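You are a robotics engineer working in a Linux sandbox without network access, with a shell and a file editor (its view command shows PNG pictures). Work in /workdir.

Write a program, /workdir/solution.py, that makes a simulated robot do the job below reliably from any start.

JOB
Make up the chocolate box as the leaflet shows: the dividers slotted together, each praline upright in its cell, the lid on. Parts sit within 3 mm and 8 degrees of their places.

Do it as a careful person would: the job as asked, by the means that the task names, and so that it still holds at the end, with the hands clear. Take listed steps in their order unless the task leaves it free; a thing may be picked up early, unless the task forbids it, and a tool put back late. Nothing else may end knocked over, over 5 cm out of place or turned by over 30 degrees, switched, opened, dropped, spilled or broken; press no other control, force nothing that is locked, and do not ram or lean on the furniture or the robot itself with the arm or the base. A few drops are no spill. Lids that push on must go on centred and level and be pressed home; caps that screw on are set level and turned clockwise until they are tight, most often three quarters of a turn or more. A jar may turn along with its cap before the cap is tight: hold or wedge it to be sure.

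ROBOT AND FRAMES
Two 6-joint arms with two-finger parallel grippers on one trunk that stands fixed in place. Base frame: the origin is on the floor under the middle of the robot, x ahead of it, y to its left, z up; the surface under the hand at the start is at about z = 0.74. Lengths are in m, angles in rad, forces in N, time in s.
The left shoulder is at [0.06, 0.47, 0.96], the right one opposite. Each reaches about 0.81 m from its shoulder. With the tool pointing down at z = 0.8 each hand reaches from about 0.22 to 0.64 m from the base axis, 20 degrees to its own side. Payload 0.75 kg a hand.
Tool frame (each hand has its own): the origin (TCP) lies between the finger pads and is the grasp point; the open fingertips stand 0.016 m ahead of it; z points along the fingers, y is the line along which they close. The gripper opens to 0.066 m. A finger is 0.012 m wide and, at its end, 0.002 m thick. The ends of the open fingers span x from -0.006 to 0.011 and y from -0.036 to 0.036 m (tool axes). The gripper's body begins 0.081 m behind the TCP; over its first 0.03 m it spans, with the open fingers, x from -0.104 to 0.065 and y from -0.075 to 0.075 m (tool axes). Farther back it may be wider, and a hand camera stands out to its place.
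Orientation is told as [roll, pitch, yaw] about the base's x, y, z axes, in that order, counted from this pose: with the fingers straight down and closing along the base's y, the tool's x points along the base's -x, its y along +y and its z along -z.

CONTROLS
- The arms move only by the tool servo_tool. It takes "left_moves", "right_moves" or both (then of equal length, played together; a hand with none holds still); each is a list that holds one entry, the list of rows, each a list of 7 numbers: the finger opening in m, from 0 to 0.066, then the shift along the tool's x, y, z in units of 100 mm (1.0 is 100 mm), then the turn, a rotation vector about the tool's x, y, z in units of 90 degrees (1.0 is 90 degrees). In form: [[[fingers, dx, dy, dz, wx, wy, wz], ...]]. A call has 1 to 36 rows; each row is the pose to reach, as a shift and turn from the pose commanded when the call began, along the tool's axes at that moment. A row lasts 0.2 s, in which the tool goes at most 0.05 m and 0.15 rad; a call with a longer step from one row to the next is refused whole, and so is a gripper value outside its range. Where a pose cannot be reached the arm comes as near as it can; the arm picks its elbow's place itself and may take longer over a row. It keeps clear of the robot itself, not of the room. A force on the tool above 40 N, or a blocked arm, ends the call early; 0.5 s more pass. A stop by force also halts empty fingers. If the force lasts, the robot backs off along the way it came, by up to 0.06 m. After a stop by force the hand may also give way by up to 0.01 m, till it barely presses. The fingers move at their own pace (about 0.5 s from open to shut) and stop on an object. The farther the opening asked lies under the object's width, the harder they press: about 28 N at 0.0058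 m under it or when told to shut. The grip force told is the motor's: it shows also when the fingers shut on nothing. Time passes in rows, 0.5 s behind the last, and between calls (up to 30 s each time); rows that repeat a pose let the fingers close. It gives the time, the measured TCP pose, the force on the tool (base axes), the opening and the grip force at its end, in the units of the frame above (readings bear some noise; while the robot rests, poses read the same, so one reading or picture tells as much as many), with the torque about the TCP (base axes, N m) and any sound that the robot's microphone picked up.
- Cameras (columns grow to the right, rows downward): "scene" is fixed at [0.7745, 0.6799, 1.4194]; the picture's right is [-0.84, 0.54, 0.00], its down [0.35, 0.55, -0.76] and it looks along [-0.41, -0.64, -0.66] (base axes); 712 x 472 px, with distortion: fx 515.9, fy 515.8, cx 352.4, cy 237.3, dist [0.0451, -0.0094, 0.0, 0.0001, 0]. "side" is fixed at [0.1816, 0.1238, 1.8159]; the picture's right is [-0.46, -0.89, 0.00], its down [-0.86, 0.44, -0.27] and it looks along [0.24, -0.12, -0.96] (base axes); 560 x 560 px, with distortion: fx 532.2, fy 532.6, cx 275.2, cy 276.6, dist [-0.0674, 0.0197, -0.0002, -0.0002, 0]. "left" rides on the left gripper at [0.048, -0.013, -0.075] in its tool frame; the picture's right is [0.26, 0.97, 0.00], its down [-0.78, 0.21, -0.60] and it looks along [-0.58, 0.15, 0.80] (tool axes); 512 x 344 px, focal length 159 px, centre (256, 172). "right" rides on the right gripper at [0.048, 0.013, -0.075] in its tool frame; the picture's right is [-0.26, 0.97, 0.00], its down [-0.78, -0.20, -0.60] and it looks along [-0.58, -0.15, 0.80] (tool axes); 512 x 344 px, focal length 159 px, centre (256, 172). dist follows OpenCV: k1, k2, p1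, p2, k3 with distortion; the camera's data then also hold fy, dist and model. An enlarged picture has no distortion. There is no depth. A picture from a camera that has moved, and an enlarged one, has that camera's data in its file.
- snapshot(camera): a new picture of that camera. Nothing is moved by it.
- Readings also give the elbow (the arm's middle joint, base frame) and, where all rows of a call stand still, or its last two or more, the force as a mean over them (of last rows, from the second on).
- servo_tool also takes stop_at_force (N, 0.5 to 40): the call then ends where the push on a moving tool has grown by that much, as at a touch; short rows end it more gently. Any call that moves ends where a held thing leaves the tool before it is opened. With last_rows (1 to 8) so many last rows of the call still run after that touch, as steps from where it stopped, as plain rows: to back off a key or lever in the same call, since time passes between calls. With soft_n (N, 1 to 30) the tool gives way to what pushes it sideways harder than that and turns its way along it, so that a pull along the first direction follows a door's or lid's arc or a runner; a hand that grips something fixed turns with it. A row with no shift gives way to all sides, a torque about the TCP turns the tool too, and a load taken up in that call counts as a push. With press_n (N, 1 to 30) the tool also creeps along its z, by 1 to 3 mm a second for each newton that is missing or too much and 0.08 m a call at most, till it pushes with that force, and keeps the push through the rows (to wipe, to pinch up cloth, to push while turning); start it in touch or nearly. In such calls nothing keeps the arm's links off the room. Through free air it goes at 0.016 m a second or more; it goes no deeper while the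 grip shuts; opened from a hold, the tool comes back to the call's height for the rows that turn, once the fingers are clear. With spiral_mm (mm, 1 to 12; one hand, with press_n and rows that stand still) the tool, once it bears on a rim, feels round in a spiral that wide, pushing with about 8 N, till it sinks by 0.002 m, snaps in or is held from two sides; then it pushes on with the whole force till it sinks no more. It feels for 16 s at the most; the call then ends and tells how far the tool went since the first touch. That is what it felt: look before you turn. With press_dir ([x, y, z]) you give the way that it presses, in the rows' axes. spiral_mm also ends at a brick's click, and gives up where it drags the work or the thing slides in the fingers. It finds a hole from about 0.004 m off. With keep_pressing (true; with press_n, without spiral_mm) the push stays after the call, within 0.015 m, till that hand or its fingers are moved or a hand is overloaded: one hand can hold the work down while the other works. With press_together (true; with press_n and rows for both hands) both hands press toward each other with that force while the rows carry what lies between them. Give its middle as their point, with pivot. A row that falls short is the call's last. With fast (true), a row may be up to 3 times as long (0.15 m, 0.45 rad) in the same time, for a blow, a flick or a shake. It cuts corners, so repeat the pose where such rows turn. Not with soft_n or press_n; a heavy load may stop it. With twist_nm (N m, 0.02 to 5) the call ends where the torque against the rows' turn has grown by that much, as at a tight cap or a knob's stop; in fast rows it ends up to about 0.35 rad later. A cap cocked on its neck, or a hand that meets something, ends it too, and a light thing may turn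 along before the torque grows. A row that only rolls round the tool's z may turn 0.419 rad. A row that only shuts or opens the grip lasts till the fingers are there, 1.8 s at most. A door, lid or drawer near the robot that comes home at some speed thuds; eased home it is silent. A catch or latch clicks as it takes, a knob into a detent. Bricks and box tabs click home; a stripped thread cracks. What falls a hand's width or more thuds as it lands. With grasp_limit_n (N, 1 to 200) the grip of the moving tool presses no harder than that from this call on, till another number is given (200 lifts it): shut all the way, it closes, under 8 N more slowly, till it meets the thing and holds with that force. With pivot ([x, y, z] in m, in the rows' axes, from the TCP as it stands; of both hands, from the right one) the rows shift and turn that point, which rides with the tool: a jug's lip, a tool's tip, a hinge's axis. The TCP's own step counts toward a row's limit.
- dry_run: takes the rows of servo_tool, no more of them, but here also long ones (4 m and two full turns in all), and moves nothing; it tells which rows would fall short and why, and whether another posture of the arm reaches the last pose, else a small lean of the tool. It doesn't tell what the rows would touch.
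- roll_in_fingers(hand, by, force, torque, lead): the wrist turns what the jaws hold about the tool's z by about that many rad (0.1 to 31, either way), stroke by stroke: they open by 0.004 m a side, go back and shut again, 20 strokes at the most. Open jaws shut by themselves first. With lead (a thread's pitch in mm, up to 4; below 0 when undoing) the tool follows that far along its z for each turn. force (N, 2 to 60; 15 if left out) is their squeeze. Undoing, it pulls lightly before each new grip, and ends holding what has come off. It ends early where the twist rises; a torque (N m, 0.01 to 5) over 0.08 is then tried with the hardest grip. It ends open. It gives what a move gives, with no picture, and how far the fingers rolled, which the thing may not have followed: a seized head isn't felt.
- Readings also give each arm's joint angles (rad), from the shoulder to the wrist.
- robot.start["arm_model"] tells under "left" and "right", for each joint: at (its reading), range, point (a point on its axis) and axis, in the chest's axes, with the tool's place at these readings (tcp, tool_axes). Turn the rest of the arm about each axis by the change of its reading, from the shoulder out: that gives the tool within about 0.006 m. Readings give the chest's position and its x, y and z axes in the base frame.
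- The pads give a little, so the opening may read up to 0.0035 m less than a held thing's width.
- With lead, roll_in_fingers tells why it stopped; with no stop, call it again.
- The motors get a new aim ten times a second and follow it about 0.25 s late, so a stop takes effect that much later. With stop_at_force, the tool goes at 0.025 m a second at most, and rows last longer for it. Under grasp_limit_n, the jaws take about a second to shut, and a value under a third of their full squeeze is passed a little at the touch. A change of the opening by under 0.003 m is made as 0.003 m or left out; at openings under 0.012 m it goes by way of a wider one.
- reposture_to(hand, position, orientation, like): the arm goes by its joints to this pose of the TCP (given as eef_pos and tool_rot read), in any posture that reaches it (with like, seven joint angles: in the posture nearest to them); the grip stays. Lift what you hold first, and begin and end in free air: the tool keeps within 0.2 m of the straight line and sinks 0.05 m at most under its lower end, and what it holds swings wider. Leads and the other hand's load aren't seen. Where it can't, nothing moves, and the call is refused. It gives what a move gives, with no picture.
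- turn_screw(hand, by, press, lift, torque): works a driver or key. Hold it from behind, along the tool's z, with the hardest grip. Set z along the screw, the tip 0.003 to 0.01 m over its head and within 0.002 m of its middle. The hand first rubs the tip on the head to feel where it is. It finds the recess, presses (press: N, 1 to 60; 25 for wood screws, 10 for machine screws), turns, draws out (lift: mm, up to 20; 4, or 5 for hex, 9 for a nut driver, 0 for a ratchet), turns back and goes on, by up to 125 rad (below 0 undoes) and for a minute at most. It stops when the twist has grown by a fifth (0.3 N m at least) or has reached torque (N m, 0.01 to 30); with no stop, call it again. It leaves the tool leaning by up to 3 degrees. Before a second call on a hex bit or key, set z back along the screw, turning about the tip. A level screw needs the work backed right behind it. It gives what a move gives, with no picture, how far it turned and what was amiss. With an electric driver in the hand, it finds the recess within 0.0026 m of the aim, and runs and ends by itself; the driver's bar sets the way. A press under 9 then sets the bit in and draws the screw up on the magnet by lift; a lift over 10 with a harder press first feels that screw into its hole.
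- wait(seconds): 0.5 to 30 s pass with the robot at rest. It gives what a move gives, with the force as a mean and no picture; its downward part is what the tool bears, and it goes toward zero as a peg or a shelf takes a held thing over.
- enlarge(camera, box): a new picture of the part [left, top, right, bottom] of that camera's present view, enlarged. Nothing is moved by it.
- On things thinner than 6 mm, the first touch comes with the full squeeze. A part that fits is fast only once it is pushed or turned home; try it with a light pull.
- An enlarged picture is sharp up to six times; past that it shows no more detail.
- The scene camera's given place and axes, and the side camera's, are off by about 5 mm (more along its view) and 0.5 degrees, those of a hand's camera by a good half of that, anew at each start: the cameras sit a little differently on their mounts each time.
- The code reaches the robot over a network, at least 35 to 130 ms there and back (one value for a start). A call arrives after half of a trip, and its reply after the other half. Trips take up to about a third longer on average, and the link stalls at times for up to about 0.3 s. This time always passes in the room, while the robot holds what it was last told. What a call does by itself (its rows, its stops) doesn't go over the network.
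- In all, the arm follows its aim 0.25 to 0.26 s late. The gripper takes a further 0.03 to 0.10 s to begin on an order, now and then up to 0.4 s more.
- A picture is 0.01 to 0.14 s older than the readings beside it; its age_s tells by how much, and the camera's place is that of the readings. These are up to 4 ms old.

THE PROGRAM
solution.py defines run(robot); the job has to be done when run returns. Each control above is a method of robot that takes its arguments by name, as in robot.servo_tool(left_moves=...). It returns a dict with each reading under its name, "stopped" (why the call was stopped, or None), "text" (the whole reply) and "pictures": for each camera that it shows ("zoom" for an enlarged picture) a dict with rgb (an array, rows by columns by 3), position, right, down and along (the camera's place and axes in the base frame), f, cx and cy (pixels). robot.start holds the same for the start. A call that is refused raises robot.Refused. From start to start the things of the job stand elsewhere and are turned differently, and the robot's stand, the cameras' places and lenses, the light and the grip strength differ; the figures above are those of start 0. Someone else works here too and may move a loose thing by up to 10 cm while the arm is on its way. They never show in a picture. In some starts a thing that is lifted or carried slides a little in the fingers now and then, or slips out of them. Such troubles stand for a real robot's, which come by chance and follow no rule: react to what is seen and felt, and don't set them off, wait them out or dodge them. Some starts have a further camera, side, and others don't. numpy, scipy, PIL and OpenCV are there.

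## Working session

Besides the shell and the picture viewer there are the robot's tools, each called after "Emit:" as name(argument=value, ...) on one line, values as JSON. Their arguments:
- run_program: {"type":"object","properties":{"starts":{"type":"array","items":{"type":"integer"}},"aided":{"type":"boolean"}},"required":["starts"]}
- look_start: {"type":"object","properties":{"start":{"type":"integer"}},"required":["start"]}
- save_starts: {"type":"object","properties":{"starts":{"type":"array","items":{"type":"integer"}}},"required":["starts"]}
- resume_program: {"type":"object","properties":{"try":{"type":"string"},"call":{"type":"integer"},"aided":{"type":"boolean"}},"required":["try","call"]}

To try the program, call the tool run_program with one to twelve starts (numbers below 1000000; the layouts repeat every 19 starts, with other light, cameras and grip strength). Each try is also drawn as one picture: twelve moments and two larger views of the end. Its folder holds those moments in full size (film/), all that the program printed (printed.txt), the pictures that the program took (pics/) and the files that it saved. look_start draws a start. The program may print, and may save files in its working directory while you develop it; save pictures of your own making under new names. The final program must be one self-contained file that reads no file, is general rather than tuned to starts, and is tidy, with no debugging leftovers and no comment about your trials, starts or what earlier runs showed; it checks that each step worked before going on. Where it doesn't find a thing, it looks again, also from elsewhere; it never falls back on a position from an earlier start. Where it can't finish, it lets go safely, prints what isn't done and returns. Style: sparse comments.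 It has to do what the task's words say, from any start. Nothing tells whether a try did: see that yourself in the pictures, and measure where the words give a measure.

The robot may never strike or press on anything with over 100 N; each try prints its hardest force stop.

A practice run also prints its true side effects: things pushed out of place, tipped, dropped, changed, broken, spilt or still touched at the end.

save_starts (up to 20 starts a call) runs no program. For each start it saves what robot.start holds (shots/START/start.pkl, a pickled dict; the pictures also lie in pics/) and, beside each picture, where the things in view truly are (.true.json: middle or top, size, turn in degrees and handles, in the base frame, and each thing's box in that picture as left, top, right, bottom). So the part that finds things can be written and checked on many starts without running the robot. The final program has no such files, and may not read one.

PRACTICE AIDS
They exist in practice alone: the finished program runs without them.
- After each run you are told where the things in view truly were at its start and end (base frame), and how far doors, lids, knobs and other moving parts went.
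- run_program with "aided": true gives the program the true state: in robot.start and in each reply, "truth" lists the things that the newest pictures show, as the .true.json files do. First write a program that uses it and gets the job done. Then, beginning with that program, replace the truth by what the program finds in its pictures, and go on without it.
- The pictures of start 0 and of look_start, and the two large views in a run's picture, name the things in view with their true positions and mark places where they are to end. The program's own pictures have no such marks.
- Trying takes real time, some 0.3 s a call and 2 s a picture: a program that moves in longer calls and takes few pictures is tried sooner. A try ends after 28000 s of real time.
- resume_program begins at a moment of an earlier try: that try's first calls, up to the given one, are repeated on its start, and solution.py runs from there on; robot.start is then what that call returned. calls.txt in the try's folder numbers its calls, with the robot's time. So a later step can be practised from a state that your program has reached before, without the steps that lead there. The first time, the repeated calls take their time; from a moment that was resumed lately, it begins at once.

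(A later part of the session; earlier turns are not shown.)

```bash
cd /workdir; cat src/30_shapes.py src/40_arm.py
```

```text
# ---------------------------------------------------------------- the things (mm; origin in the middle of the underside)

TABLE = 0.74
BOARD = TABLE + 6 * MM
FLOOR = 3.2 * MM
RIM = 30 * MM
DIVIDER_HEIGHT = 21 * MM
LID_HEIGHT = 14 * MM


def cuboid(xs, ys, zs):
    return [(x, y, z) for x in xs for y in ys for z in zs]


def plate(outline):
    return Part([(x, y, z) for x, z in outline for y in (-1, 1)], GOLD)


def top_edge(x0, x1):
    return Part(cuboid((x0, x1), (-1, 1), (21, 21.02)), SHINE)


def tooth(x0, x1, bevel0, bevel1):
    return [plate([(x0, 10.5), (x0, 18), (x0 + bevel0, 21), (x1 - bevel1, 21), (x1, 18), (x1, 10.5)]),
            top_edge(x0 + bevel0, x1 - bevel1)]


class Divider:
    """A kind of divider: its solids, its holder's, where it is pinched (mm) and how far askew it enters the box."""

    def __init__(self, parts, length, holder, along, depth, skew):
        self.parts, self.length, self.along, self.depth, self.skew = parts, length, along * MM, depth * MM, skew * DEG
        self.holder = [Part(cuboid((-holder, holder), (1.4 * s, 9.4 * s), (0, 6)), OTHER) for s in (-1, 1)]

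    def __iter__(self):
        return iter(self.parts)


BOX = ([Part(cuboid((-81.5, 81.5), (39 * s, 41.5 * s), (0, 30)), RED) for s in (-1, 1)]
       + [Part(cuboid((79 * s, 81.5 * s), (-39, 39), (0, 30)), RED) for s in (-1, 1)]
       + [Part(cuboid((-79, 79), (-39, 39), (0, 4.4)), OTHER)])
LONG = Divider([plate([(-78.5, 0), (78.5, 0), (78.5, 10.5), (-78.5, 10.5)])] + tooth(-78.5, -41.35, 0, 1.35)
               + tooth(-38.65, -1.35, 1.35, 1.35) + tooth(1.35, 38.65, 1.35, 1.35) + tooth(41.35, 78.5, 1.35, 0),
               length=157, holder=47, along=-20, depth=9, skew=15)
SHORT = Divider([plate([(-38.5, 10.5), (38.5, 10.5), (38.5, 21), (-38.5, 21)]), top_edge(-38.5, 38.5)]
                + [plate([(38.5 * s, 0), (2.7 * s, 0), (1.35 * s, 3), (1.35 * s, 10.5), (38.5 * s, 10.5)]) for s in (-1, 1)],
                length=77, holder=24, along=12, depth=7, skew=20)
LID = ([Part(cuboid((-84, 84), (-44, 44), (0, 14)), RED),
        Part(cuboid((-80.3, 80.3), (-40.3, 40.3), (14, 14.05)), OTHER),
        Part(cuboid((-84.3, 84.3), (-9, 9), (0.2, 14.3)), GOLD)]
       + [Part(cuboid((3 * s,), (-9, 9), (14, 25)) + cuboid((22 * s, 39 * s), (-9, 9), (14, 38)), GOLD) for s in (-1, 1)])


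def lathe(profile, stuff):
    angles = np.arange(18) * 20 * DEG
    return Part([(r * np.cos(a), r * np.sin(a), z) for r, z in profile for a in angles], stuff)


# A praline's origin is the middle of its cup's rim.
CUP_HEIGHT = 11 * MM
DOMES = {RED: [(11.9, 0), (11.7, 3.5), (10.3, 7), (7, 9.1), (2, 9.8)],
         GOLD: [(12.2, 0), (12.1, 6.5), (11.1, 8.9), (8.5, 10)],
         BLUE: [(12.2, 0), (11.5, 2.9), (9, 6.9), (5.4, 9.8), (1.3, 11.3)],
         WHITE: [(12.3, 0), (12.1, 4.6), (10.9, 7.4), (7.5, 9), (3, 9.3)]}
PRALINE = {colour: [lathe([(10.7, -10.7), (13.3, 0)], CUP), lathe(dome, colour)] for colour, dome in DOMES.items()}


def fingertips(gap):
    return [Part([(x, s * (gap * 500 + y), z) for x, y, z in cuboid((-2.5, 7.6), (0, 1.45), (16,))
                  + [(-11.4, 2.1, -14), (14.8, 2.1, -14), (-11.4, 14.7, -14), (13.5, 14.7, -14)]], DARK) for s in (-1, 1)]


def finger_hulls(gap):
    """Corner lists (m, tool axes) that enclose the fingers."""
    hulls = (cuboid((-3.3, 8.4), (-0.5, 2.2), (16.7,)) + cuboid((-19, 21), (3.5, 26), (-40,)),
             cuboid((-19, 20), (4, 24), (-36,)) + cuboid((-23, 29), (4.5, 27), (-47, -58)) + cuboid((-23, 26), (4.5, 30), (-81,)))
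    return [(np.array(hull) * MM + [0, gap / 2, 0]) * [1, s, 1] for hull in hulls for s in (-1, 1)]


HAND_HULLS = [np.array(cuboid((-104, 70), (-78, 78), (-62, -125))) * MM, np.array(cuboid((-70, 50), (-45, 45), (-125, -240))) * MM]
HAND_POINTS = np.array(cuboid(range(-104, 70, 13), range(-78, 79, 13), (-81,)) + cuboid((30, 50, 70), range(-39, 40, 13), (-64,))
                       + cuboid((-104, -60, 70), (-78, 0, 78), (-100, -125)) + cuboid((-70, 50), (-45, 45), range(-145, -250, -20))) * MM


def finger_points(gap):
    """Points on the fingers' outer edges (m, tool axes)."""
    return np.array([(x, s * (gap * 500 + y), 16 - h) for h in np.r_[0:20:0.5, 20:60:4] for s in (-1, 1)
                     for x in (-2.5 - 0.3 * h, 2.5, 7.6 + 0.24 * h) for y in (0, 1.45 + 0.44 * h)]) * MM


# ---------------------------------------------------------------- arms

JOINTS = [0, 1, 3, 4, 5, 6]
WIDE = 0.066
WRIST = np.array([0, 0, -0.2])
BASE_FRONT, BASE_TOP, POST, TRUNK = 0.19, 0.855, 0.13, 0.14


class Chain:
    """Kinematics of one arm."""

    def __init__(self, start, side):
        model = start["arm_model"][side]
        chest = Pose(start["chest position"], Rotation.from_matrix(np.array(start["chest axes"]).T).as_matrix())
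        self.rest, self.limits = np.array(model["at"])[JOINTS], np.array(model["range"])[JOINTS]
        self.points = chest @ np.array(model["point"])[JOINTS]
        axes = np.array(model["axis"])[JOINTS] @ chest.R.T
        self.axes = axes / np.linalg.norm(axes, axis=1, keepdims=True)
        self.tool = chest @ Pose(model["tcp"], Rotation.from_matrix(np.array(model["tool_axes"]).T).as_matrix())
        self.shoulder = self.points[1]

    def frames(self, q):
        frames = [Pose()]
        for axis, point, angle in zip(self.axes, self.points, q - self.rest):
            R = turn(axis * angle)
            frames.append(frames[-1] @ Pose(point - R @ point, R))
        return frames

    def pose(self, q):
        return self.frames(q)[-1] @ self.tool

    def joints(self, goal, seed=None):
        if seed is None:
            swing, way = heading(goal @ WRIST - self.shoulder), self.axes[0, 2]
            q = np.array([way * swing, 0.5, 1.3, 0, 1.3, wrap(way * (swing + np.pi / 2 - heading(goal.R[:, 1])))])
        else:
            q = np.array(seed)
        for _ in range(40):
            frames = self.frames(q)
            pose = frames[-1] @ self.tool
            miss = np.r_[goal.p - pose.p, turn_of(goal.R @ pose.R.T)]
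            if np.abs(miss).max() < 1e-6:
                if seed is None:
                    q[5] = wrap(q[5])
                return q
            axes = np.array([f.R @ axis for f, axis in zip(frames, self.axes)])
            points = np.array([f @ point for f, point in zip(frames, self.points)])
            slopes = np.c_[np.cross(axes, pose.p - points), axes].T
            change = np.linalg.solve(slopes.T @ slopes + 1e-6 * np.eye(6), slopes.T @ miss)
            q += change * min(1, 0.4 / np.abs(change).max())
        return None


class Arm:
    """Moves by true poses: offsets hold the calibration; the aim leads each joint by its sag and friction."""

    def __init__(self, robot, side):
        self.robot, self.side, self.chain = robot, side, Chain(robot.start, side)
        self.outward = np.sign(self.chain.shoulder[1])
        self.offsets, self.way, self.learned = np.zeros(6), np.zeros(6), np.zeros((2, 6))
        self.opening = WIDE
        self.read(robot.start)
        self.lens = View(robot.start["pictures"][side])
        self.given_mount = self.mount = self.chain.pose(self.q).inv @ self.lens.pose
        self.anchor()

    def read(self, reply):
        R = Rotation.from_euler("xyz", reply[self.side + "_tool_rot"]).as_matrix() @ pointing_down(0)
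        self.q = np.array(reply[self.side + "_joint angles"])[JOINTS]
        exact = self.chain.joints(Pose(reply[self.side + "_eef_pos"], R), self.q)
        self.q = self.q if exact is None else exact
        self.gap = reply[self.side + "_finger_gap"]
        self.force = np.array(reply[self.side + "_wrist_force"])
        self.reply = reply

    @property
    def pose(self):
        return self.chain.pose(self.q + self.offsets)

    @property
    def camera(self):
        return self.pose @ self.mount

    def lead(self, q, way):
        out = norm((self.chain.pose(q) @ WRIST - self.chain.shoulder)[:2]) - 0.4
        sag = np.array([0, -0.8 - 3.3 * out, -0.48, 0, 0, 0])
        friction = np.array([0.1, 0.75 + 1.5 * out, 0.32, 0.2, 0.27, 0.22])
        return (sag + way * friction) * DEG + ((1 - way) * self.learned[0] + (1 + way) * self.learned[1]) / 2

    def bearing(self, point):
        return heading(point - self.chain.shoulder)

    def stretch(self, pose):
        return norm(pose @ WRIST - self.chain.shoulder)

    def can(self, pose, most=0.58):
        """Whether the pose is within easy reach, clear of the robot's body and of the wrist's singular posture."""
        hand = pose @ HAND_POINTS
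        at_body = (np.hypot(*(hand - self.chain.shoulder).T[:2]) < POST) | (np.hypot(*hand.T[:2]) < TRUNK)
        if self.stretch(pose) > most or (at_body | (hand[:, 0] < BASE_FRONT) & (hand[:, 2] < BASE_TOP)).any():
            return False
        q = self.chain.joints(pose)
        spare = np.array([0.12, 0.04, 0.12, 0.12, 0.12, 0.12])
        return q is not None and q[4] > 0.15 and bool((((q - self.offsets)[:, None] - self.chain.limits) * [1, -1] > spare[:, None]).all())

    def hulls(self):
        pose, frames = self.pose, self.chain.frames(self.q + self.offsets)
        cube = np.array(cuboid(*[(-0.045, 0.045)] * 3))
        forearm = np.vstack([frames[3] @ self.chain.points[2] + cube, pose @ WRIST + cube])
        return [pose @ hull for hull in finger_hulls(self.gap) + HAND_HULLS] + [forearm]

    def play(self, aims, **options):
        """Plays joint aims as rows; tells whether they ran to their end."""
        for first in range(0, len(aims), 36):
            origin, rows = self.chain.pose(self.aim).inv, []
            for self.aim in aims[first:first + 36]:
                step = (origin @ self.chain.pose(self.aim)).vector
                rows.append([float(v) for v in (self.opening, *step[:3] * 10, *step[3:] * 2 / np.pi)])
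            self.read(self.robot.servo_tool(**{self.side + "_moves": [rows]}, **options))
            shortfall = max(map(float, re.findall(r"short by ([\d.]+) m", self.reply["text"])), default=0)
            if 'out of reach' in self.reply['text']: log('SHORTFALL',[l for l in self.reply['text'].splitlines() if 'reach' in l])  #DBG
            if self.reply["stopped"] or shortfall > 2.5 * MM:
                log('STOP',self.side,self.reply["stopped"],self.force,self.reply['t'],self.pose)  #DBG
                return False
        return True

    def send(self, aims, **options):
        if not self.play(aims, **options):
            reason = self.reply["stopped"] or "out of reach"
            self.back_off()
            raise Stopped(f"the {self.side} arm was stopped: {reason}")

    def anchor(self):
        """Rows count from a command that cannot be read; this sets it outright."""
        self.aim = self.q + self.lead(self.q, self.way)
        pose = self.chain.pose(self.aim)
        angles = Rotation.from_matrix(pose.R @ pointing_down(0)).as_euler("xyz")
        before=self.q  #DBG
        with suppress(self.robot.Refused):
            self.read(self.robot.reposture_to(hand=self.side, position=pose.p.tolist(), orientation=angles.tolist(),
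                                              like=list(self.reply[self.side + "_joint angles"])))
        log('anchor',self.side,((self.q-before)/DEG).round(1),(self.learned/DEG).round(1).tolist(),self.reply['stopped'])  #DBG

    def back_off(self):
        start = self.aim = self.q
        end = self.chain.joints(self.chain.pose(start) + UP * 0.04, start)
        self.play([start + (end - start) * k / 6 for k in range(1, 7)] if end is not None else [start])
        self.way = np.sign(self.q - start) * (np.abs(self.q - start) > 0.3 * DEG)
        self.anchor()

    def learn(self, before):
        lag = self.aim - self.q - self.lead(self.q, self.way)
        for row, way in zip(self.learned, (-1, 1)):
            row += 0.3 * np.clip(lag, -0.6 * DEG, 0.6 * DEG) * (self.way == way) * ((self.q - before) * way > 0.25 * DEG)

    def follow(self, path, **options):
        """Leads the joints along these true angles."""
        aims, aim, at, before = [], self.aim, self.q.copy(), self.q
        for q in path:
            q = q - self.offsets
            go = np.abs(q - at) > 0.1 * DEG
            self.way, at = np.where(go, np.sign(q - at), self.way), np.where(go, q, at)
            last, aim = aim, np.where(go, q + self.lead(q, self.way), aim)
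            count = self.rows_between(last, aim, 0.048, 0.145)
            aims += [last + (aim - last) * k / count for k in range(1, count + 1)]
        self.send(aims, **options)
        self.learn(before)

    def rows_between(self, a, b, shift, angle):
        for count in range(1, 200):
            poses = [self.chain.pose(a + (b - a) * k / count) for k in range(count + 1)]
            steps = np.array([(p.inv @ q).vector for p, q in zip(poses, poses[1:])])
            over = max(np.linalg.norm(steps[:, :3], axis=1).max() / shift, np.linalg.norm(steps[:, 3:], axis=1).max() / angle)
            if over <= 1:
                break
        return count

    def line(self, *goals, step=0.02, **options):
        path, q, at = [], self.q + self.offsets, self.pose
        for goal in goals:
            spin = turn_of(goal.R @ at.R.T)
            count = int(max(norm(goal.p - at.p) / step, norm(spin) / min(0.12, 12 * step))) + 1
            for k in np.arange(1, count + 1) / count:
                q = self.chain.joints(Pose(at.p + (goal.p - at.p) * k, turn(spin * k) @ at.R), q)
                if q is None:
                    raise Trouble("a place is out of reach")
                path.append(q)
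            at = goal
        self.follow(path, **options)

    def slopes(self, point):
        """How each joint moves a point of the tool outward, sideways and up, and how it turns the tool about z."""
        frames = self.chain.frames(self.q + self.offsets)
        axes = np.array([f.R @ axis for f, axis in zip(frames, self.chain.axes)])
        pivots = np.array([f @ pivot for f, pivot in zip(frames, self.chain.points)])
        R = about_z(self.bearing(self.pose.p))
        return np.c_[np.cross(axes, self.pose @ point - pivots) @ R, axes[:, 2]].T, R

    def trim(self, goal, point=(0, 0, 0), within=(0.6, 0.6, 1.2), tries=16):
        """Brings a point of the tool within so many mm (outward, sideways, up) of its goal.

        The joints stick and slip by about a millimetre, so it tries repeatedly and with as few as will do."""
        within, extra = np.r_[np.array(within) * MM, 0.7 * DEG], np.zeros(6)
        trail=[]  #DBG
        for attempt in range(tries + 1):
            slopes, R = self.slopes(point)
            miss = np.r_[(goal @ point - self.pose @ point) @ R, turn_of(goal.R @ self.pose.R.T)[2]]
            trail.append(miss[:3]*1e3)  #DBG
            good = (np.abs(miss) < within * max(1, 2 * attempt / tries)).all()
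            if good or attempt == tries or norm(miss[:3]) > 0.02:
                log('     trim',attempt,good,(miss/[MM,MM,MM,DEG]).round(1),np.min(trail,0).round(1),np.max(trail,0).round(1))  #DBG
                return good
            joints = np.array([4 if abs(slopes[0, 4]) > 0.11 else 2, 0, 1, 5])
            change, active = np.zeros(6), np.zeros(4, bool)
            for _ in range(3):
                active |= np.abs(miss - slopes @ change) > 0.9 * within
                change[joints[active]] = np.linalg.lstsq(slopes[active][:, joints[active]], miss[active], rcond=0.02)[0]
            change *= min(1, 1.5 * DEG / np.abs(change).max())
            before, self.way = self.q, np.sign(change)
            extra *= np.sign(extra) == self.way
            self.send([self.q + 0.8 * change + extra + self.lead(self.q, self.way)])
            self.learn(before)
            stuck = (self.q - before) * self.way < 0.35 * np.abs(change)
            extra = stuck * np.clip(extra + self.way * np.array([0.07, 0.14, 0.1, 0, 0.13, 0.15]) * DEG, -DEG, DEG)

    def swing(self, goal, step=0.035, **options):
        a, b = self.q + self.offsets, self.chain.joints(goal)
        if b is None:
            raise Trouble("a place is out of reach")
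        count = self.rows_between(a, b, step, 4 * step)
        self.follow([a + (b - a) * k / count for k in range(1, count + 1)], **options)

    def carry(self, goal):
        """Across at the greater of the two heights."""
        height = max(self.pose.p[2], goal.p[2])
        self.line(self.pose + UP * (height - self.pose.p[2]))
        self.swing(goal + UP * (height - goal.p[2]), step=0.025)
        self.line(goal)

    def grip(self, opening, **options):
        self.opening = opening
        self.send([self.aim], **options)
```

```bash
cd /workdir; cat src/50_find.py src/55_pralines_seen.py src/60_cell.py
```

```text
# ---------------------------------------------------------------- finding things on the table

CELL = 2 * MM
GRID = np.dstack(np.meshgrid(np.arange(0.16, 0.78, CELL), np.arange(-0.68, 0.76, CELL), indexing="ij"))
STANDING = (0.02, 0.02, 0.5 * MM, 0.003, 0.003, 0.2)
FREE = (0.02, 0.02, 0.02, 0.08, 0.08, 0.2)


def rectified(view, z):
    """The picture as seen from above at height z, and how much each cell of it counts."""
    points = np.dstack([GRID, np.full(GRID.shape[:2], z)])
    pixels, depth = view.project(points), view.depth(points)
    steep = (view.pose.p[2] - z) / np.linalg.norm(points - view.pose.p, axis=-1)
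    detail = np.minimum(view.f * CELL / np.maximum(depth, 0.05), 1.5)
    return view.colours(pixels), view.shows(pixels) * (depth > 0.05) * (steep > 0.4) * detail ** 2 * steep ** 3


def overhead(views, z, *measures):
    totals, weights = np.zeros((len(measures), *GRID.shape[:2])), 1e-3
    for view in views:
        rgb, weight = rectified(view, z)
        for total, measure in zip(totals, measures):
            total += weight * (measure(rgb) if callable(measure) else likeness(rgb, measure))
        weights = weights + weight
    return (totals / weights).astype(np.float32)


def footprint(pose, length, width):
    local = (GRID - pose.p[:2]) @ pose.R[:2, :2]
    return (np.abs(local) < np.array([length, width]) * MM / 2).all(-1)


def matches(score, z, count, apart, yaws=np.arange(0, 180, 5) * DEG):
    """Best places of a pattern; score gets a function that averages a map over a zone of the pattern."""
    x, y = np.meshgrid(*[np.arange(-55, 56) * CELL / MM] * 2, indexing="ij")
    best, best_yaw = np.full(GRID.shape[:2], -9.0), np.zeros(GRID.shape[:2])
    for yaw in yaws:
        u, v = np.abs(x * np.cos(yaw) + y * np.sin(yaw)), np.abs(y * np.cos(yaw) - x * np.sin(yaw))

        def mean(layer, zone):
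            mask = zone(u, v).astype(np.float32)
            return cv2.filter2D(layer, -1, mask / mask.sum(), borderType=cv2.BORDER_CONSTANT)

        mean.yaw = yaw
        value = score(mean)
        best_yaw[value > best] = yaw
        best = np.maximum(best, value)
    found = []
    for _ in range(count):
        at = np.unravel_index(best.argmax(), best.shape)
        found.append((float(best[at]), flat(*GRID[at], z, best_yaw[at])))
        best[np.linalg.norm(GRID - GRID[at], axis=-1) < apart] = -9
    return found


def border(length, width, inner, outer):
    def zone(u, v):
        beyond = np.maximum(u - length / 2, v - width / 2)
        return (beyond > inner) & (beyond < outer)
    return zone


def ribbon(u, v):
    return (u < 80) & (v < 7)


def box_candidates(views, packed=False):
    red, gold = overhead(views, TABLE + RIM / 2, RED, GOLD)

    def score(mean):
        value = mean(red, border(163, 83, -5, 3)) - mean(red, border(163, 83, 15, 25))
        return value if packed else value - mean(red + gold, lambda u, v: (u < 55) & (v < 15))

    return [pose for value, pose in matches(score, TABLE, 3, 0.06) if value > 0.2]


def lid_candidates(views):
    red, gold = overhead(views, BOARD + LID_HEIGHT, RED, GOLD)

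    def score(mean):
        return np.minimum(mean(gold, ribbon) - mean(gold, lambda u, v: (u < 80) & (v > 22) & (v < 38)),
                          2 * (mean(red, border(168, 88, -4, 1)) - mean(red, border(168, 88, 15, 25))))

    return [pose for value, pose in matches(score, BOARD, 2, 0.06) if value > 0.2]


def divider_candidates(views, length, clear):
    gold, mat = overhead(views, BOARD + DIVIDER_HEIGHT - MM, GOLD, MAT)
    gold = ramp(gold, 0.04, 0.2) * clear

    def beside(u, v):
        return (u < length / 2) & (v > 15) & (v < 22)

    def score(mean):
        def strip(low, high):
            return mean(gold, lambda u, v: (u >= low) & (u < high) & (v < 2.1))

        along = np.min([strip(k * length / 6, (k + 1) * length / 6) for k in range(3)], 0)
        return (along - strip(length / 2 + 3, length / 2 + 13) - mean(gold, beside)) * ramp(mean(mat, beside), 0.1, 0.4)

    log('div',[(round(v,2),(p.p[:2]*1e3).astype(int).tolist()) for v,p in matches(score, BOARD, 2 if length>100 else 5, 0.04, np.arange(0, 180, 3) * DEG)])  #DBG
    return [pose for value, pose in matches(score, BOARD, 3, 0.04, np.arange(0, 180, 3) * DEG) if value > 0.55]


def oddness(rgb):
    """How much a place differs from the ground around it."""
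    ground = cv2.medianBlur(rgb.astype(np.uint8), 31) + 12.0
    change = np.log((rgb + 12.0) / ground)
    tint = np.linalg.norm(change - change.mean(-1, keepdims=True), axis=-1)
    return np.maximum.reduce([ramp(tint, 0.15, 0.3), ramp(change.mean(-1), -0.45, -0.75), ramp(change[..., 2], 0.1, 0.3)])


def praline_candidates(views, clear):
    odd = overhead(views, TABLE + 0.018, oddness)[0]

    def score(mean):
        return (mean(odd, lambda u, v: np.hypot(u, v) < 12) - 1.5 * mean(odd, lambda u, v: np.abs(np.hypot(u, v) - 21) < 2)) * clear

    return [pose.p for value, pose in matches(score, TABLE + 0.014, 14, 0.022, [0]) if value > 0.3]


def ground_marks(views):
    """Where the mats lie, and what the leaflet covers: it is lighter and less yellow than the wood around it."""
    grey, green, blue = overhead(views, BOARD, MAT, lambda rgb: rgb[..., 1], lambda rgb: rgb[..., 2])
    wood = ((grey < 0.1) & (green > 30) & (GRID[..., 0] > 0.35)).astype(np.float32)
    green, blue = (light * cv2.GaussianBlur(wood, (0, 0), 35) / (cv2.GaussianBlur(wood * light, (0, 0), 35) + 1e-6) for light in (green, blue))
    paper = cv2.morphologyEx(((green > 1.08) & (blue > 1.1 * green)).astype(np.uint8), cv2.MORPH_OPEN, np.ones((3, 3)))
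    _, labels, sizes, _ = cv2.connectedComponentsWithStats(paper * (GRID[..., 0] > 0.56))
    leaflet = (labels > 0) & (sizes[labels, cv2.CC_STAT_WIDTH] * CELL > 0.15) & np.isin(labels, labels[GRID[..., 0] > 0.68])
    return cv2.morphologyEx((grey > 0.5).astype(np.uint8), cv2.MORPH_OPEN, np.ones((7, 7))) > 0, np.maximum.accumulate(leaflet)


def table_front(views):
    """How far each place lies behind the table's front edge."""
    colours = np.log(np.dstack(overhead(views, TABLE, *[lambda rgb, k=k: rgb[..., k] for k in range(3)])) + 12)
    jump = np.linalg.norm(colours[3:] - colours[:-3], axis=-1)
    columns = np.flatnonzero(np.abs(GRID[0, :, 1]) < 0.6)
    slopes, rows = np.arange(-4, 5) * 0.01, np.arange(10, 100)
    shifts = np.round(slopes[:, None] * GRID[0, columns, 1] / CELL).astype(int)
    score = np.percentile(jump[np.maximum(rows[:, None, None] + shifts, 0), columns], 35, axis=-1)
    last = np.flatnonzero(score.max(1) > 0.3 * score.max())[-1]
    score[:max(last - 3, 0)] = 0
    row, slope = np.unravel_index(score.argmax(), score.shape)
    return GRID[..., 0] - GRID[rows[row] + 2, 0, 0] - slopes[slope] * GRID[..., 1]


def along_axis(p, axis):
    """A pose with this z axis."""
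    spin = np.cross(UP, axis)
    return Pose(p, turn(spin / (norm(spin) + 1e-9) * np.arccos(np.clip(axis[2], -1, 1))) if axis[2] > -0.9999 else turn([np.pi, 0, 0]))


def directions(count):
    z, angle = np.linspace(1, -1, count), np.arange(count) * 2.39996
    return np.c_[np.sqrt(1 - z * z) * np.cos(angle), np.sqrt(1 - z * z) * np.sin(angle), z]


class Patch:
    """The part of a view around a point, seen straight on, rated for cup and for each dome."""

    SIDE, GRAIN = 84, 0.7 * MM

    def __init__(self, view, point):
        self.eye, distance = view.pose.p, norm(point - view.pose.p)
        self.pose = along_axis(self.eye, (point - self.eye) / distance)
        self.f = distance / self.GRAIN
        u = (np.arange(2 * self.SIDE) - self.SIDE + 0.5) / 2 / self.f
        pixels = view.project(self.pose @ (np.dstack([*np.meshgrid(u, u), np.ones((len(u), len(u)))]) * distance))
        rgb, shown = view.colours(pixels), view.shows(pixels)
        pale = likeness(rgb, WHITE)
        ground = np.percentile(pale[shown & (np.hypot(*np.meshgrid(u, u)) * distance > 0.02)], 70) if shown.mean() > 0.5 else 9
        maps = {stuff: likeness(rgb, stuff) for stuff in (CUP, RED, GOLD, BLUE)}
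        coloured = np.maximum.reduce(list(maps.values()))
        maps[WHITE] = 0.35 * (1 - coloured) + 0.65 * ramp(pale - ground, 0.1, 0.3) * (1 - coloured)
        for stuff in (RED, GOLD, BLUE):
            maps[stuff] = np.maximum(maps[stuff], 0.5 * ramp(rgb.max(-1), 215, 245) * ramp(pale - ground, 0.1, 0.3))
        self.maps = {stuff: cv2.resize(((2 * like - 1) * shown).astype(np.float32), (self.SIDE,) * 2, interpolation=cv2.INTER_AREA)
                     for stuff, like in maps.items()}

    def masks(self, colour, pose):
        """Where the cup and the dome would show."""
        cup, dome = masks = np.zeros((2, self.SIDE, self.SIDE), np.uint8)
        for mask, part in zip(masks, PRALINE[colour]):
            q = self.pose.inv @ (pose @ part.corners)
            pixels = q[:, :2] / q[:, 2:] * self.f + (self.SIDE - 1) / 2
            cv2.fillConvexPoly(mask, cv2.convexHull(np.round(pixels * 8).astype(np.int32)), 1, cv2.LINE_8, 3)
        if (self.eye - pose.p) @ pose.R[:, 2] > 0:
            return cup > dome, dome > 0
        return cup > 0, dome > cup

    def score(self, colour, pose):
        cup, dome = self.masks(colour, pose)
        return (self.maps[CUP][cup].sum() + self.maps[colour][dome].sum()) * (self.GRAIN / (12.3 * MM)) ** 2 / np.pi

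    def match(self, colour, pose):
        """Best score with the praline shifted across the view, and the ray to it there."""
        edge = self.SIDE // 2 - 24
        scores = sum(cv2.matchTemplate(self.maps[stuff], mask[edge:-edge, edge:-edge].astype(np.float32), cv2.TM_CCORR)
                     for stuff, mask in zip((CUP, colour), self.masks(colour, pose)))
        _, best, _, at = cv2.minMaxLoc(scores)
        return best, self.pose.R @ np.r_[(np.array(at) - edge) / self.f, 1]


def nearest_point(eyes, rays, guess):
    """Where the rays meet, leaning on the guess's height."""
    rows = [np.eye(3) - np.outer(ray, ray) / (ray @ ray) for ray in rays]
    prior = np.diag([1e-6, 1e-6, 0.02])
    return np.linalg.solve(sum(rows) + prior, sum(row @ eye for row, eye in zip(rows, eyes)) + prior @ guess)


class Praline:
    """Colour and pose of the praline near a point; real tells whether there is one."""

    def __init__(self, views, point, colours=tuple(DOMES), axes=directions(120), height=5 * MM, others=()):
        patches, found = [Patch(view, point) for view in views], []
        for colour in colours:
            for axis in axes:
                scores, rays = zip(*[patch.match(colour, along_axis(point, axis)) for patch in patches])
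                found.append((sum(scores), colour, axis, rays))
        found.sort(key=lambda each: -each[0])
        self.quality = -9
        for _, colour, axis, rays in found[:4]:
            guess = along_axis(nearest_point([patch.eye for patch in patches], rays, point), axis)
            fit = Fit(views, PRALINE[colour], guess, [CUP, colour], (height, height, height, 0.2, 0.2, 1e-3), (2.5, 1.5, 1), 2 * MM, others)
            quality = np.mean([patch.score(colour, fit.pose) for patch in patches])
            if quality > self.quality:
                self.quality, self.colour, self.pose, self.fit = quality, colour, fit.pose, fit
        self.real = self.quality > 0.45 and self.fit.share > 0.25 or self.fit.share > 0.65


# ---------------------------------------------------------------- the robot at its table

HIGH = 0.87
CALIBRATION_VIEWS = [(0, 0, 0, 0.27), (0.5, 0, 0.8, 0.2), (0.5, 0.25, -1.0, 0.28), (0, 0.1, -1.5, 0.25),
                     (-0.5, 0, -0.8, 0.2), (-0.5, 0.25, 1.0, 0.28), (0, 0.1, 1.5, 0.2), (0, 0.35, 0, 0.22)]


def lowest(pose):
    return min((pose @ hull)[:, 2].min() for hull in HAND_HULLS + finger_hulls(WIDE))


def corners(shape, pose):
    return pose @ np.vstack([part.corners for part in shape])


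def level(pose, z):
    return flat(*pose.p[:2], z, pose.yaw)


def turned_like(pose, model):
    """The one of a symmetric thing's two poses that lies nearer to the model's."""
    return pose if pose.R[:, 0] @ model.R[:, 0] >= 0 else pose @ flat(0, 0, 0, np.pi)


class Cell:
    def __init__(self, robot):
        self.robot = robot
        self.left, self.right = self.arms = [Arm(robot, side) for side in ("left", "right")]
        self.fixed_cameras = [name for name in ("scene", "side") if name in robot.start["pictures"]]
        self.box = None

    def view_of(self, picture, arm=None):
        view = View(picture)
        if arm:
            view.q = arm.chain.joints(view.pose @ arm.given_mount.inv, arm.q)
            view.q = arm.q if view.q is None else view.q
            view.pose = arm.chain.pose(view.q + arm.offsets) @ arm.mount
        self.mask(view, arm)
        PICS.append(dict(picture,rgb=cv2.imencode('.png',picture['rgb'],[16,6])[1],pose=(view.pose.p,view.pose.R),hidden=cv2.imencode('.png',view.hidden)[1],tag=(getattr(self,'tag',''),arm and arm.side),arms=[(a.pose.p,a.pose.R,a.gap) for a in self.arms])); view.n=len(PICS)-1  #DBG
        return view

    def mask(self, view, arm):
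        view.hidden[:] = 0
        for each in self.arms:
            hulls = [view.pose @ arm.mount.inv @ hull for hull in finger_hulls(arm.gap)] if each is arm else each.hulls()
            for hull in hulls:
                if view.depth(hull).min() > (-1 if each is arm else 0):
                    view.paint(view.hidden, hull)

    def look(self, arm):
        return self.view_of(self.robot.snapshot(camera=arm.side)["pictures"][arm.side], arm)

    def look_fixed(self):
        return [self.view_of(self.robot.snapshot(camera=name)["pictures"][name]) for name in self.fixed_cameras]

    def zoom(self, arm, points, margin=8 * MM):
        lens = arm.lens
        lens.pose = arm.camera
        depth = np.maximum(lens.depth(points), 0.04)[:, None]
        pixels, spare = lens.project(points), margin * lens.f / depth
        low, high = np.clip((pixels - spare).min(0), 0, lens.size), np.clip((pixels + spare).max(0), 0, lens.size)
        half = lens.size / 2 * np.clip(((high - low) / lens.size).max(), 1 / 6, 1)
        middle = np.clip((low + high) / 2, half, lens.size - half)
        box = [int(round(v)) for v in (*(middle - half), *(middle + half))]
        return self.view_of(self.robot.enlarge(camera=arm.side, box=box)["pictures"]["zoom"], arm)

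    def viewpoint(self, arm, target, distance, side=0.0, slant=0.0, roll=0.0, ahead=0.15):
        """A pose from which the hand's camera sees the target; more slanted and farther off as the reach demands."""
        for far in distance * np.array([1, 1.25, 1.55, 1.9]):
            spot, poses = arm.mount.p + far * np.array([-np.sin(ahead), 0, np.cos(ahead)]), []
            for lean in np.arange(0, 1.2, 0.05):
                R = about_z(arm.bearing(target) + side) @ turn([0, -lean, 0]) @ pointing_down(roll)
                pose = Pose(target - R @ spot, R)
                if len(poses) <= round(slant / 0.05) and lowest(pose) > TABLE + 0.065 and arm.can(pose, 0.57):
                    poses.append(pose)
            if poses:
                return poses[-1]
        return None

    def travel(self, arm, goal, **options):
        """Up, across and down, clear of everything on the table."""
        reach = 0.015 if min(lowest(goal), lowest(arm.pose)) < TABLE + 0.055 else 0.1
        if norm((goal.p - arm.pose.p)[:2]) < reach and norm(turn_of(goal.R @ arm.pose.R.T)) < 0.15:
            return arm.line(goal, **options)
        self.rise(arm)
        arm.swing(goal + UP * max(0, HIGH - 0.05 - lowest(goal)))
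        if lowest(goal) < HIGH - 0.05:
            arm.line(goal, **options)

    def visit(self, arm, pose):
        """Goes to a viewpoint, if there is one; tells whether the hand got there."""
        try:
            return pose is not None and not self.travel(arm, pose)
        except Stopped:
            return False

    def rise(self, arm):
        missing = HIGH - 0.05 - lowest(arm.pose)
        if missing > 5 * MM:
            arm.line(arm.pose + UP * missing)

    def park(self, arm):
        self.travel(arm, Pose(arm.chain.shoulder + [0.25, 0, 0.02], pointing_down(0)))

    def calibrate(self):
        """Finds the box, and from several views of it the joints' offsets and the cameras' mounts."""
        for arm in self.arms:
            self.park(arm)
        candidates = box_candidates(self.look_fixed())
        for _ in range(7):
            for arm in self.arms:
                arm.offsets, arm.mount = np.zeros(6), arm.given_mount
            candidates = candidates or box_candidates(self.survey())
            if candidates:
                self.box, sightings = candidates.pop(0), []
                # The last round shows that the box has not been moved meanwhile.
                rounds = (self.left, 8, 5), (self.right, 8, 5), (self.left, 2, 1)
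                if all(self.calibrate_arm(arm, sightings, views) >= needed for arm, views, needed in rounds):
                    return
                candidates = box_candidates(self.look_fixed()) if len(sightings) > 2 else candidates
        raise Trouble("the box is not found")

    def calibrate_arm(self, arm, sightings, count):
        """Adds sightings of the box; tells how many of them agree with the rest."""
        tips, before, misfit = [], len(sightings), np.zeros(0)
        for number, (side, slant, roll, distance) in enumerate(CALIBRATION_VIEWS[:count]):
            if not self.visit(arm, self.viewpoint(arm, self.box.p + UP * RIM / 2, distance, side, slant, roll)):
                continue
            if count > 2 and len(tips) < 3:
                tips.append(self.zoom(arm, corners(fingertips(arm.gap), arm.pose + arm.pose.R[:, 2] * 0.008), 0))
                self.find_fingertips(arm, tips)
            view = self.look(arm)
            guesses = [self.box] if len(sightings) > before else [c for c in box_candidates([view]) if norm(c.p - self.box.p) < 0.13]
            fits = [Fit([view], BOX, turned_like(guess, self.box), [RED], FREE, (20, 12, 6, 3), 4 * MM) for guess in guesses]
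            fit = max(fits, key=lambda f: f.share, default=None)
            log('cal',arm.side,number,view.n,fit and (fit.pose,round(fit.share,2)))  #DBG
            if fit and fit.share > 0.5:
                view = self.zoom(arm, corners(BOX, fit.pose))
                fit = Fit([view], BOX, fit.pose, [RED], FREE, (4, 2, 1))
                log('   ',view.n,fit.pose,round(fit.share,2),fit.count)  #DBG
                if fit.share > 0.7 and fit.count > 150:
                    spread = np.linalg.inv(fit.info + 1e-3 * np.eye(6)) + np.diag([0.4 * MM] * 3 + [0.08 * DEG] * 3) ** 2
                    sightings.append((arm, view.q, view.pose.inv @ fit.pose, np.linalg.cholesky(np.linalg.inv(spread)).T))
                    misfit = self.adjust(sightings)
                    log('    misfit',misfit.round(1))  #DBG
            if number >= 2 and len(sightings) == before or (misfit > 8).any():
                break
        self.park(arm)
        return 0 if (misfit > 8).any() else (misfit[before:] < 3).sum()

    def find_fingertips(self, arm, views):
        for view in views:
            view.pose = arm.given_mount
            view.hidden[:] = 1
            for s in (-1, 1):
                view.paint(view.hidden, np.array(cuboid((-14, 18), (s * (arm.gap * 500 - 8), s * (arm.gap * 500 + 12)), (3, 24))) * MM, 0)
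        fit = Fit(views, fingertips(arm.gap), Pose(), [DARK], [4 * MM] * 3 + [1e-4] * 3, (5, 3, 1.5, 1), 0.7 * MM)
        log('tips',fit.pose,round(fit.share,2))  #DBG
        arm.mount_guess = (fit.pose.inv @ arm.given_mount, 0.4 * MM) if fit.share > 0.6 else (arm.given_mount, 3 * MM)

    def adjust(self, sightings):
        arms = [arm for arm in self.arms if any(s[0] is arm for s in sightings)]
        scale = np.concatenate([[3 * DEG] * 6 + [arm.mount_guess[1]] * 3 + [0.3 * DEG] * 3 for arm in arms] + [[0.1, 0.1, 0.5]])
        guess = self.box

        def misses(x):
            values = x * scale
            for arm, own in zip(arms, values[:-3].reshape(-1, 12)):
                arm.offsets, arm.mount = own[:6], moved(own[6:]) @ arm.mount_guess[0]
            self.box = flat(*(guess.p[:2] + values[-3:-1]), TABLE, guess.yaw + values[-1])
            return np.concatenate([weight @ ((arm.chain.pose(q + arm.offsets) @ arm.mount @ seen).inv @ self.box).vector
                                   for arm, q, seen, weight in sightings] + [x])

        x = least_squares(misses, np.zeros(len(scale)), loss="soft_l1", f_scale=2, diff_step=None, ftol=1e-4).x
        return np.sqrt((misses(x)[:-len(x)].reshape(-1, 6) ** 2).mean(1))

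    def survey(self, arms=None):
        views = []
        for arm in arms or self.arms:
            for x, y in ((0.3, 0.52), (0.5, 0.52), (0.54, 0.28), (0.4, 0.36), (0.26, 0.33), (0.27, 0.17), (0.34, 0.04), (0.52, 0.05)):
                if self.visit(arm, self.viewpoint(arm, np.array([x, y * arm.outward, TABLE]), 0.3)):
                    views.append(self.look(arm))
            self.park(arm)
        return views
```

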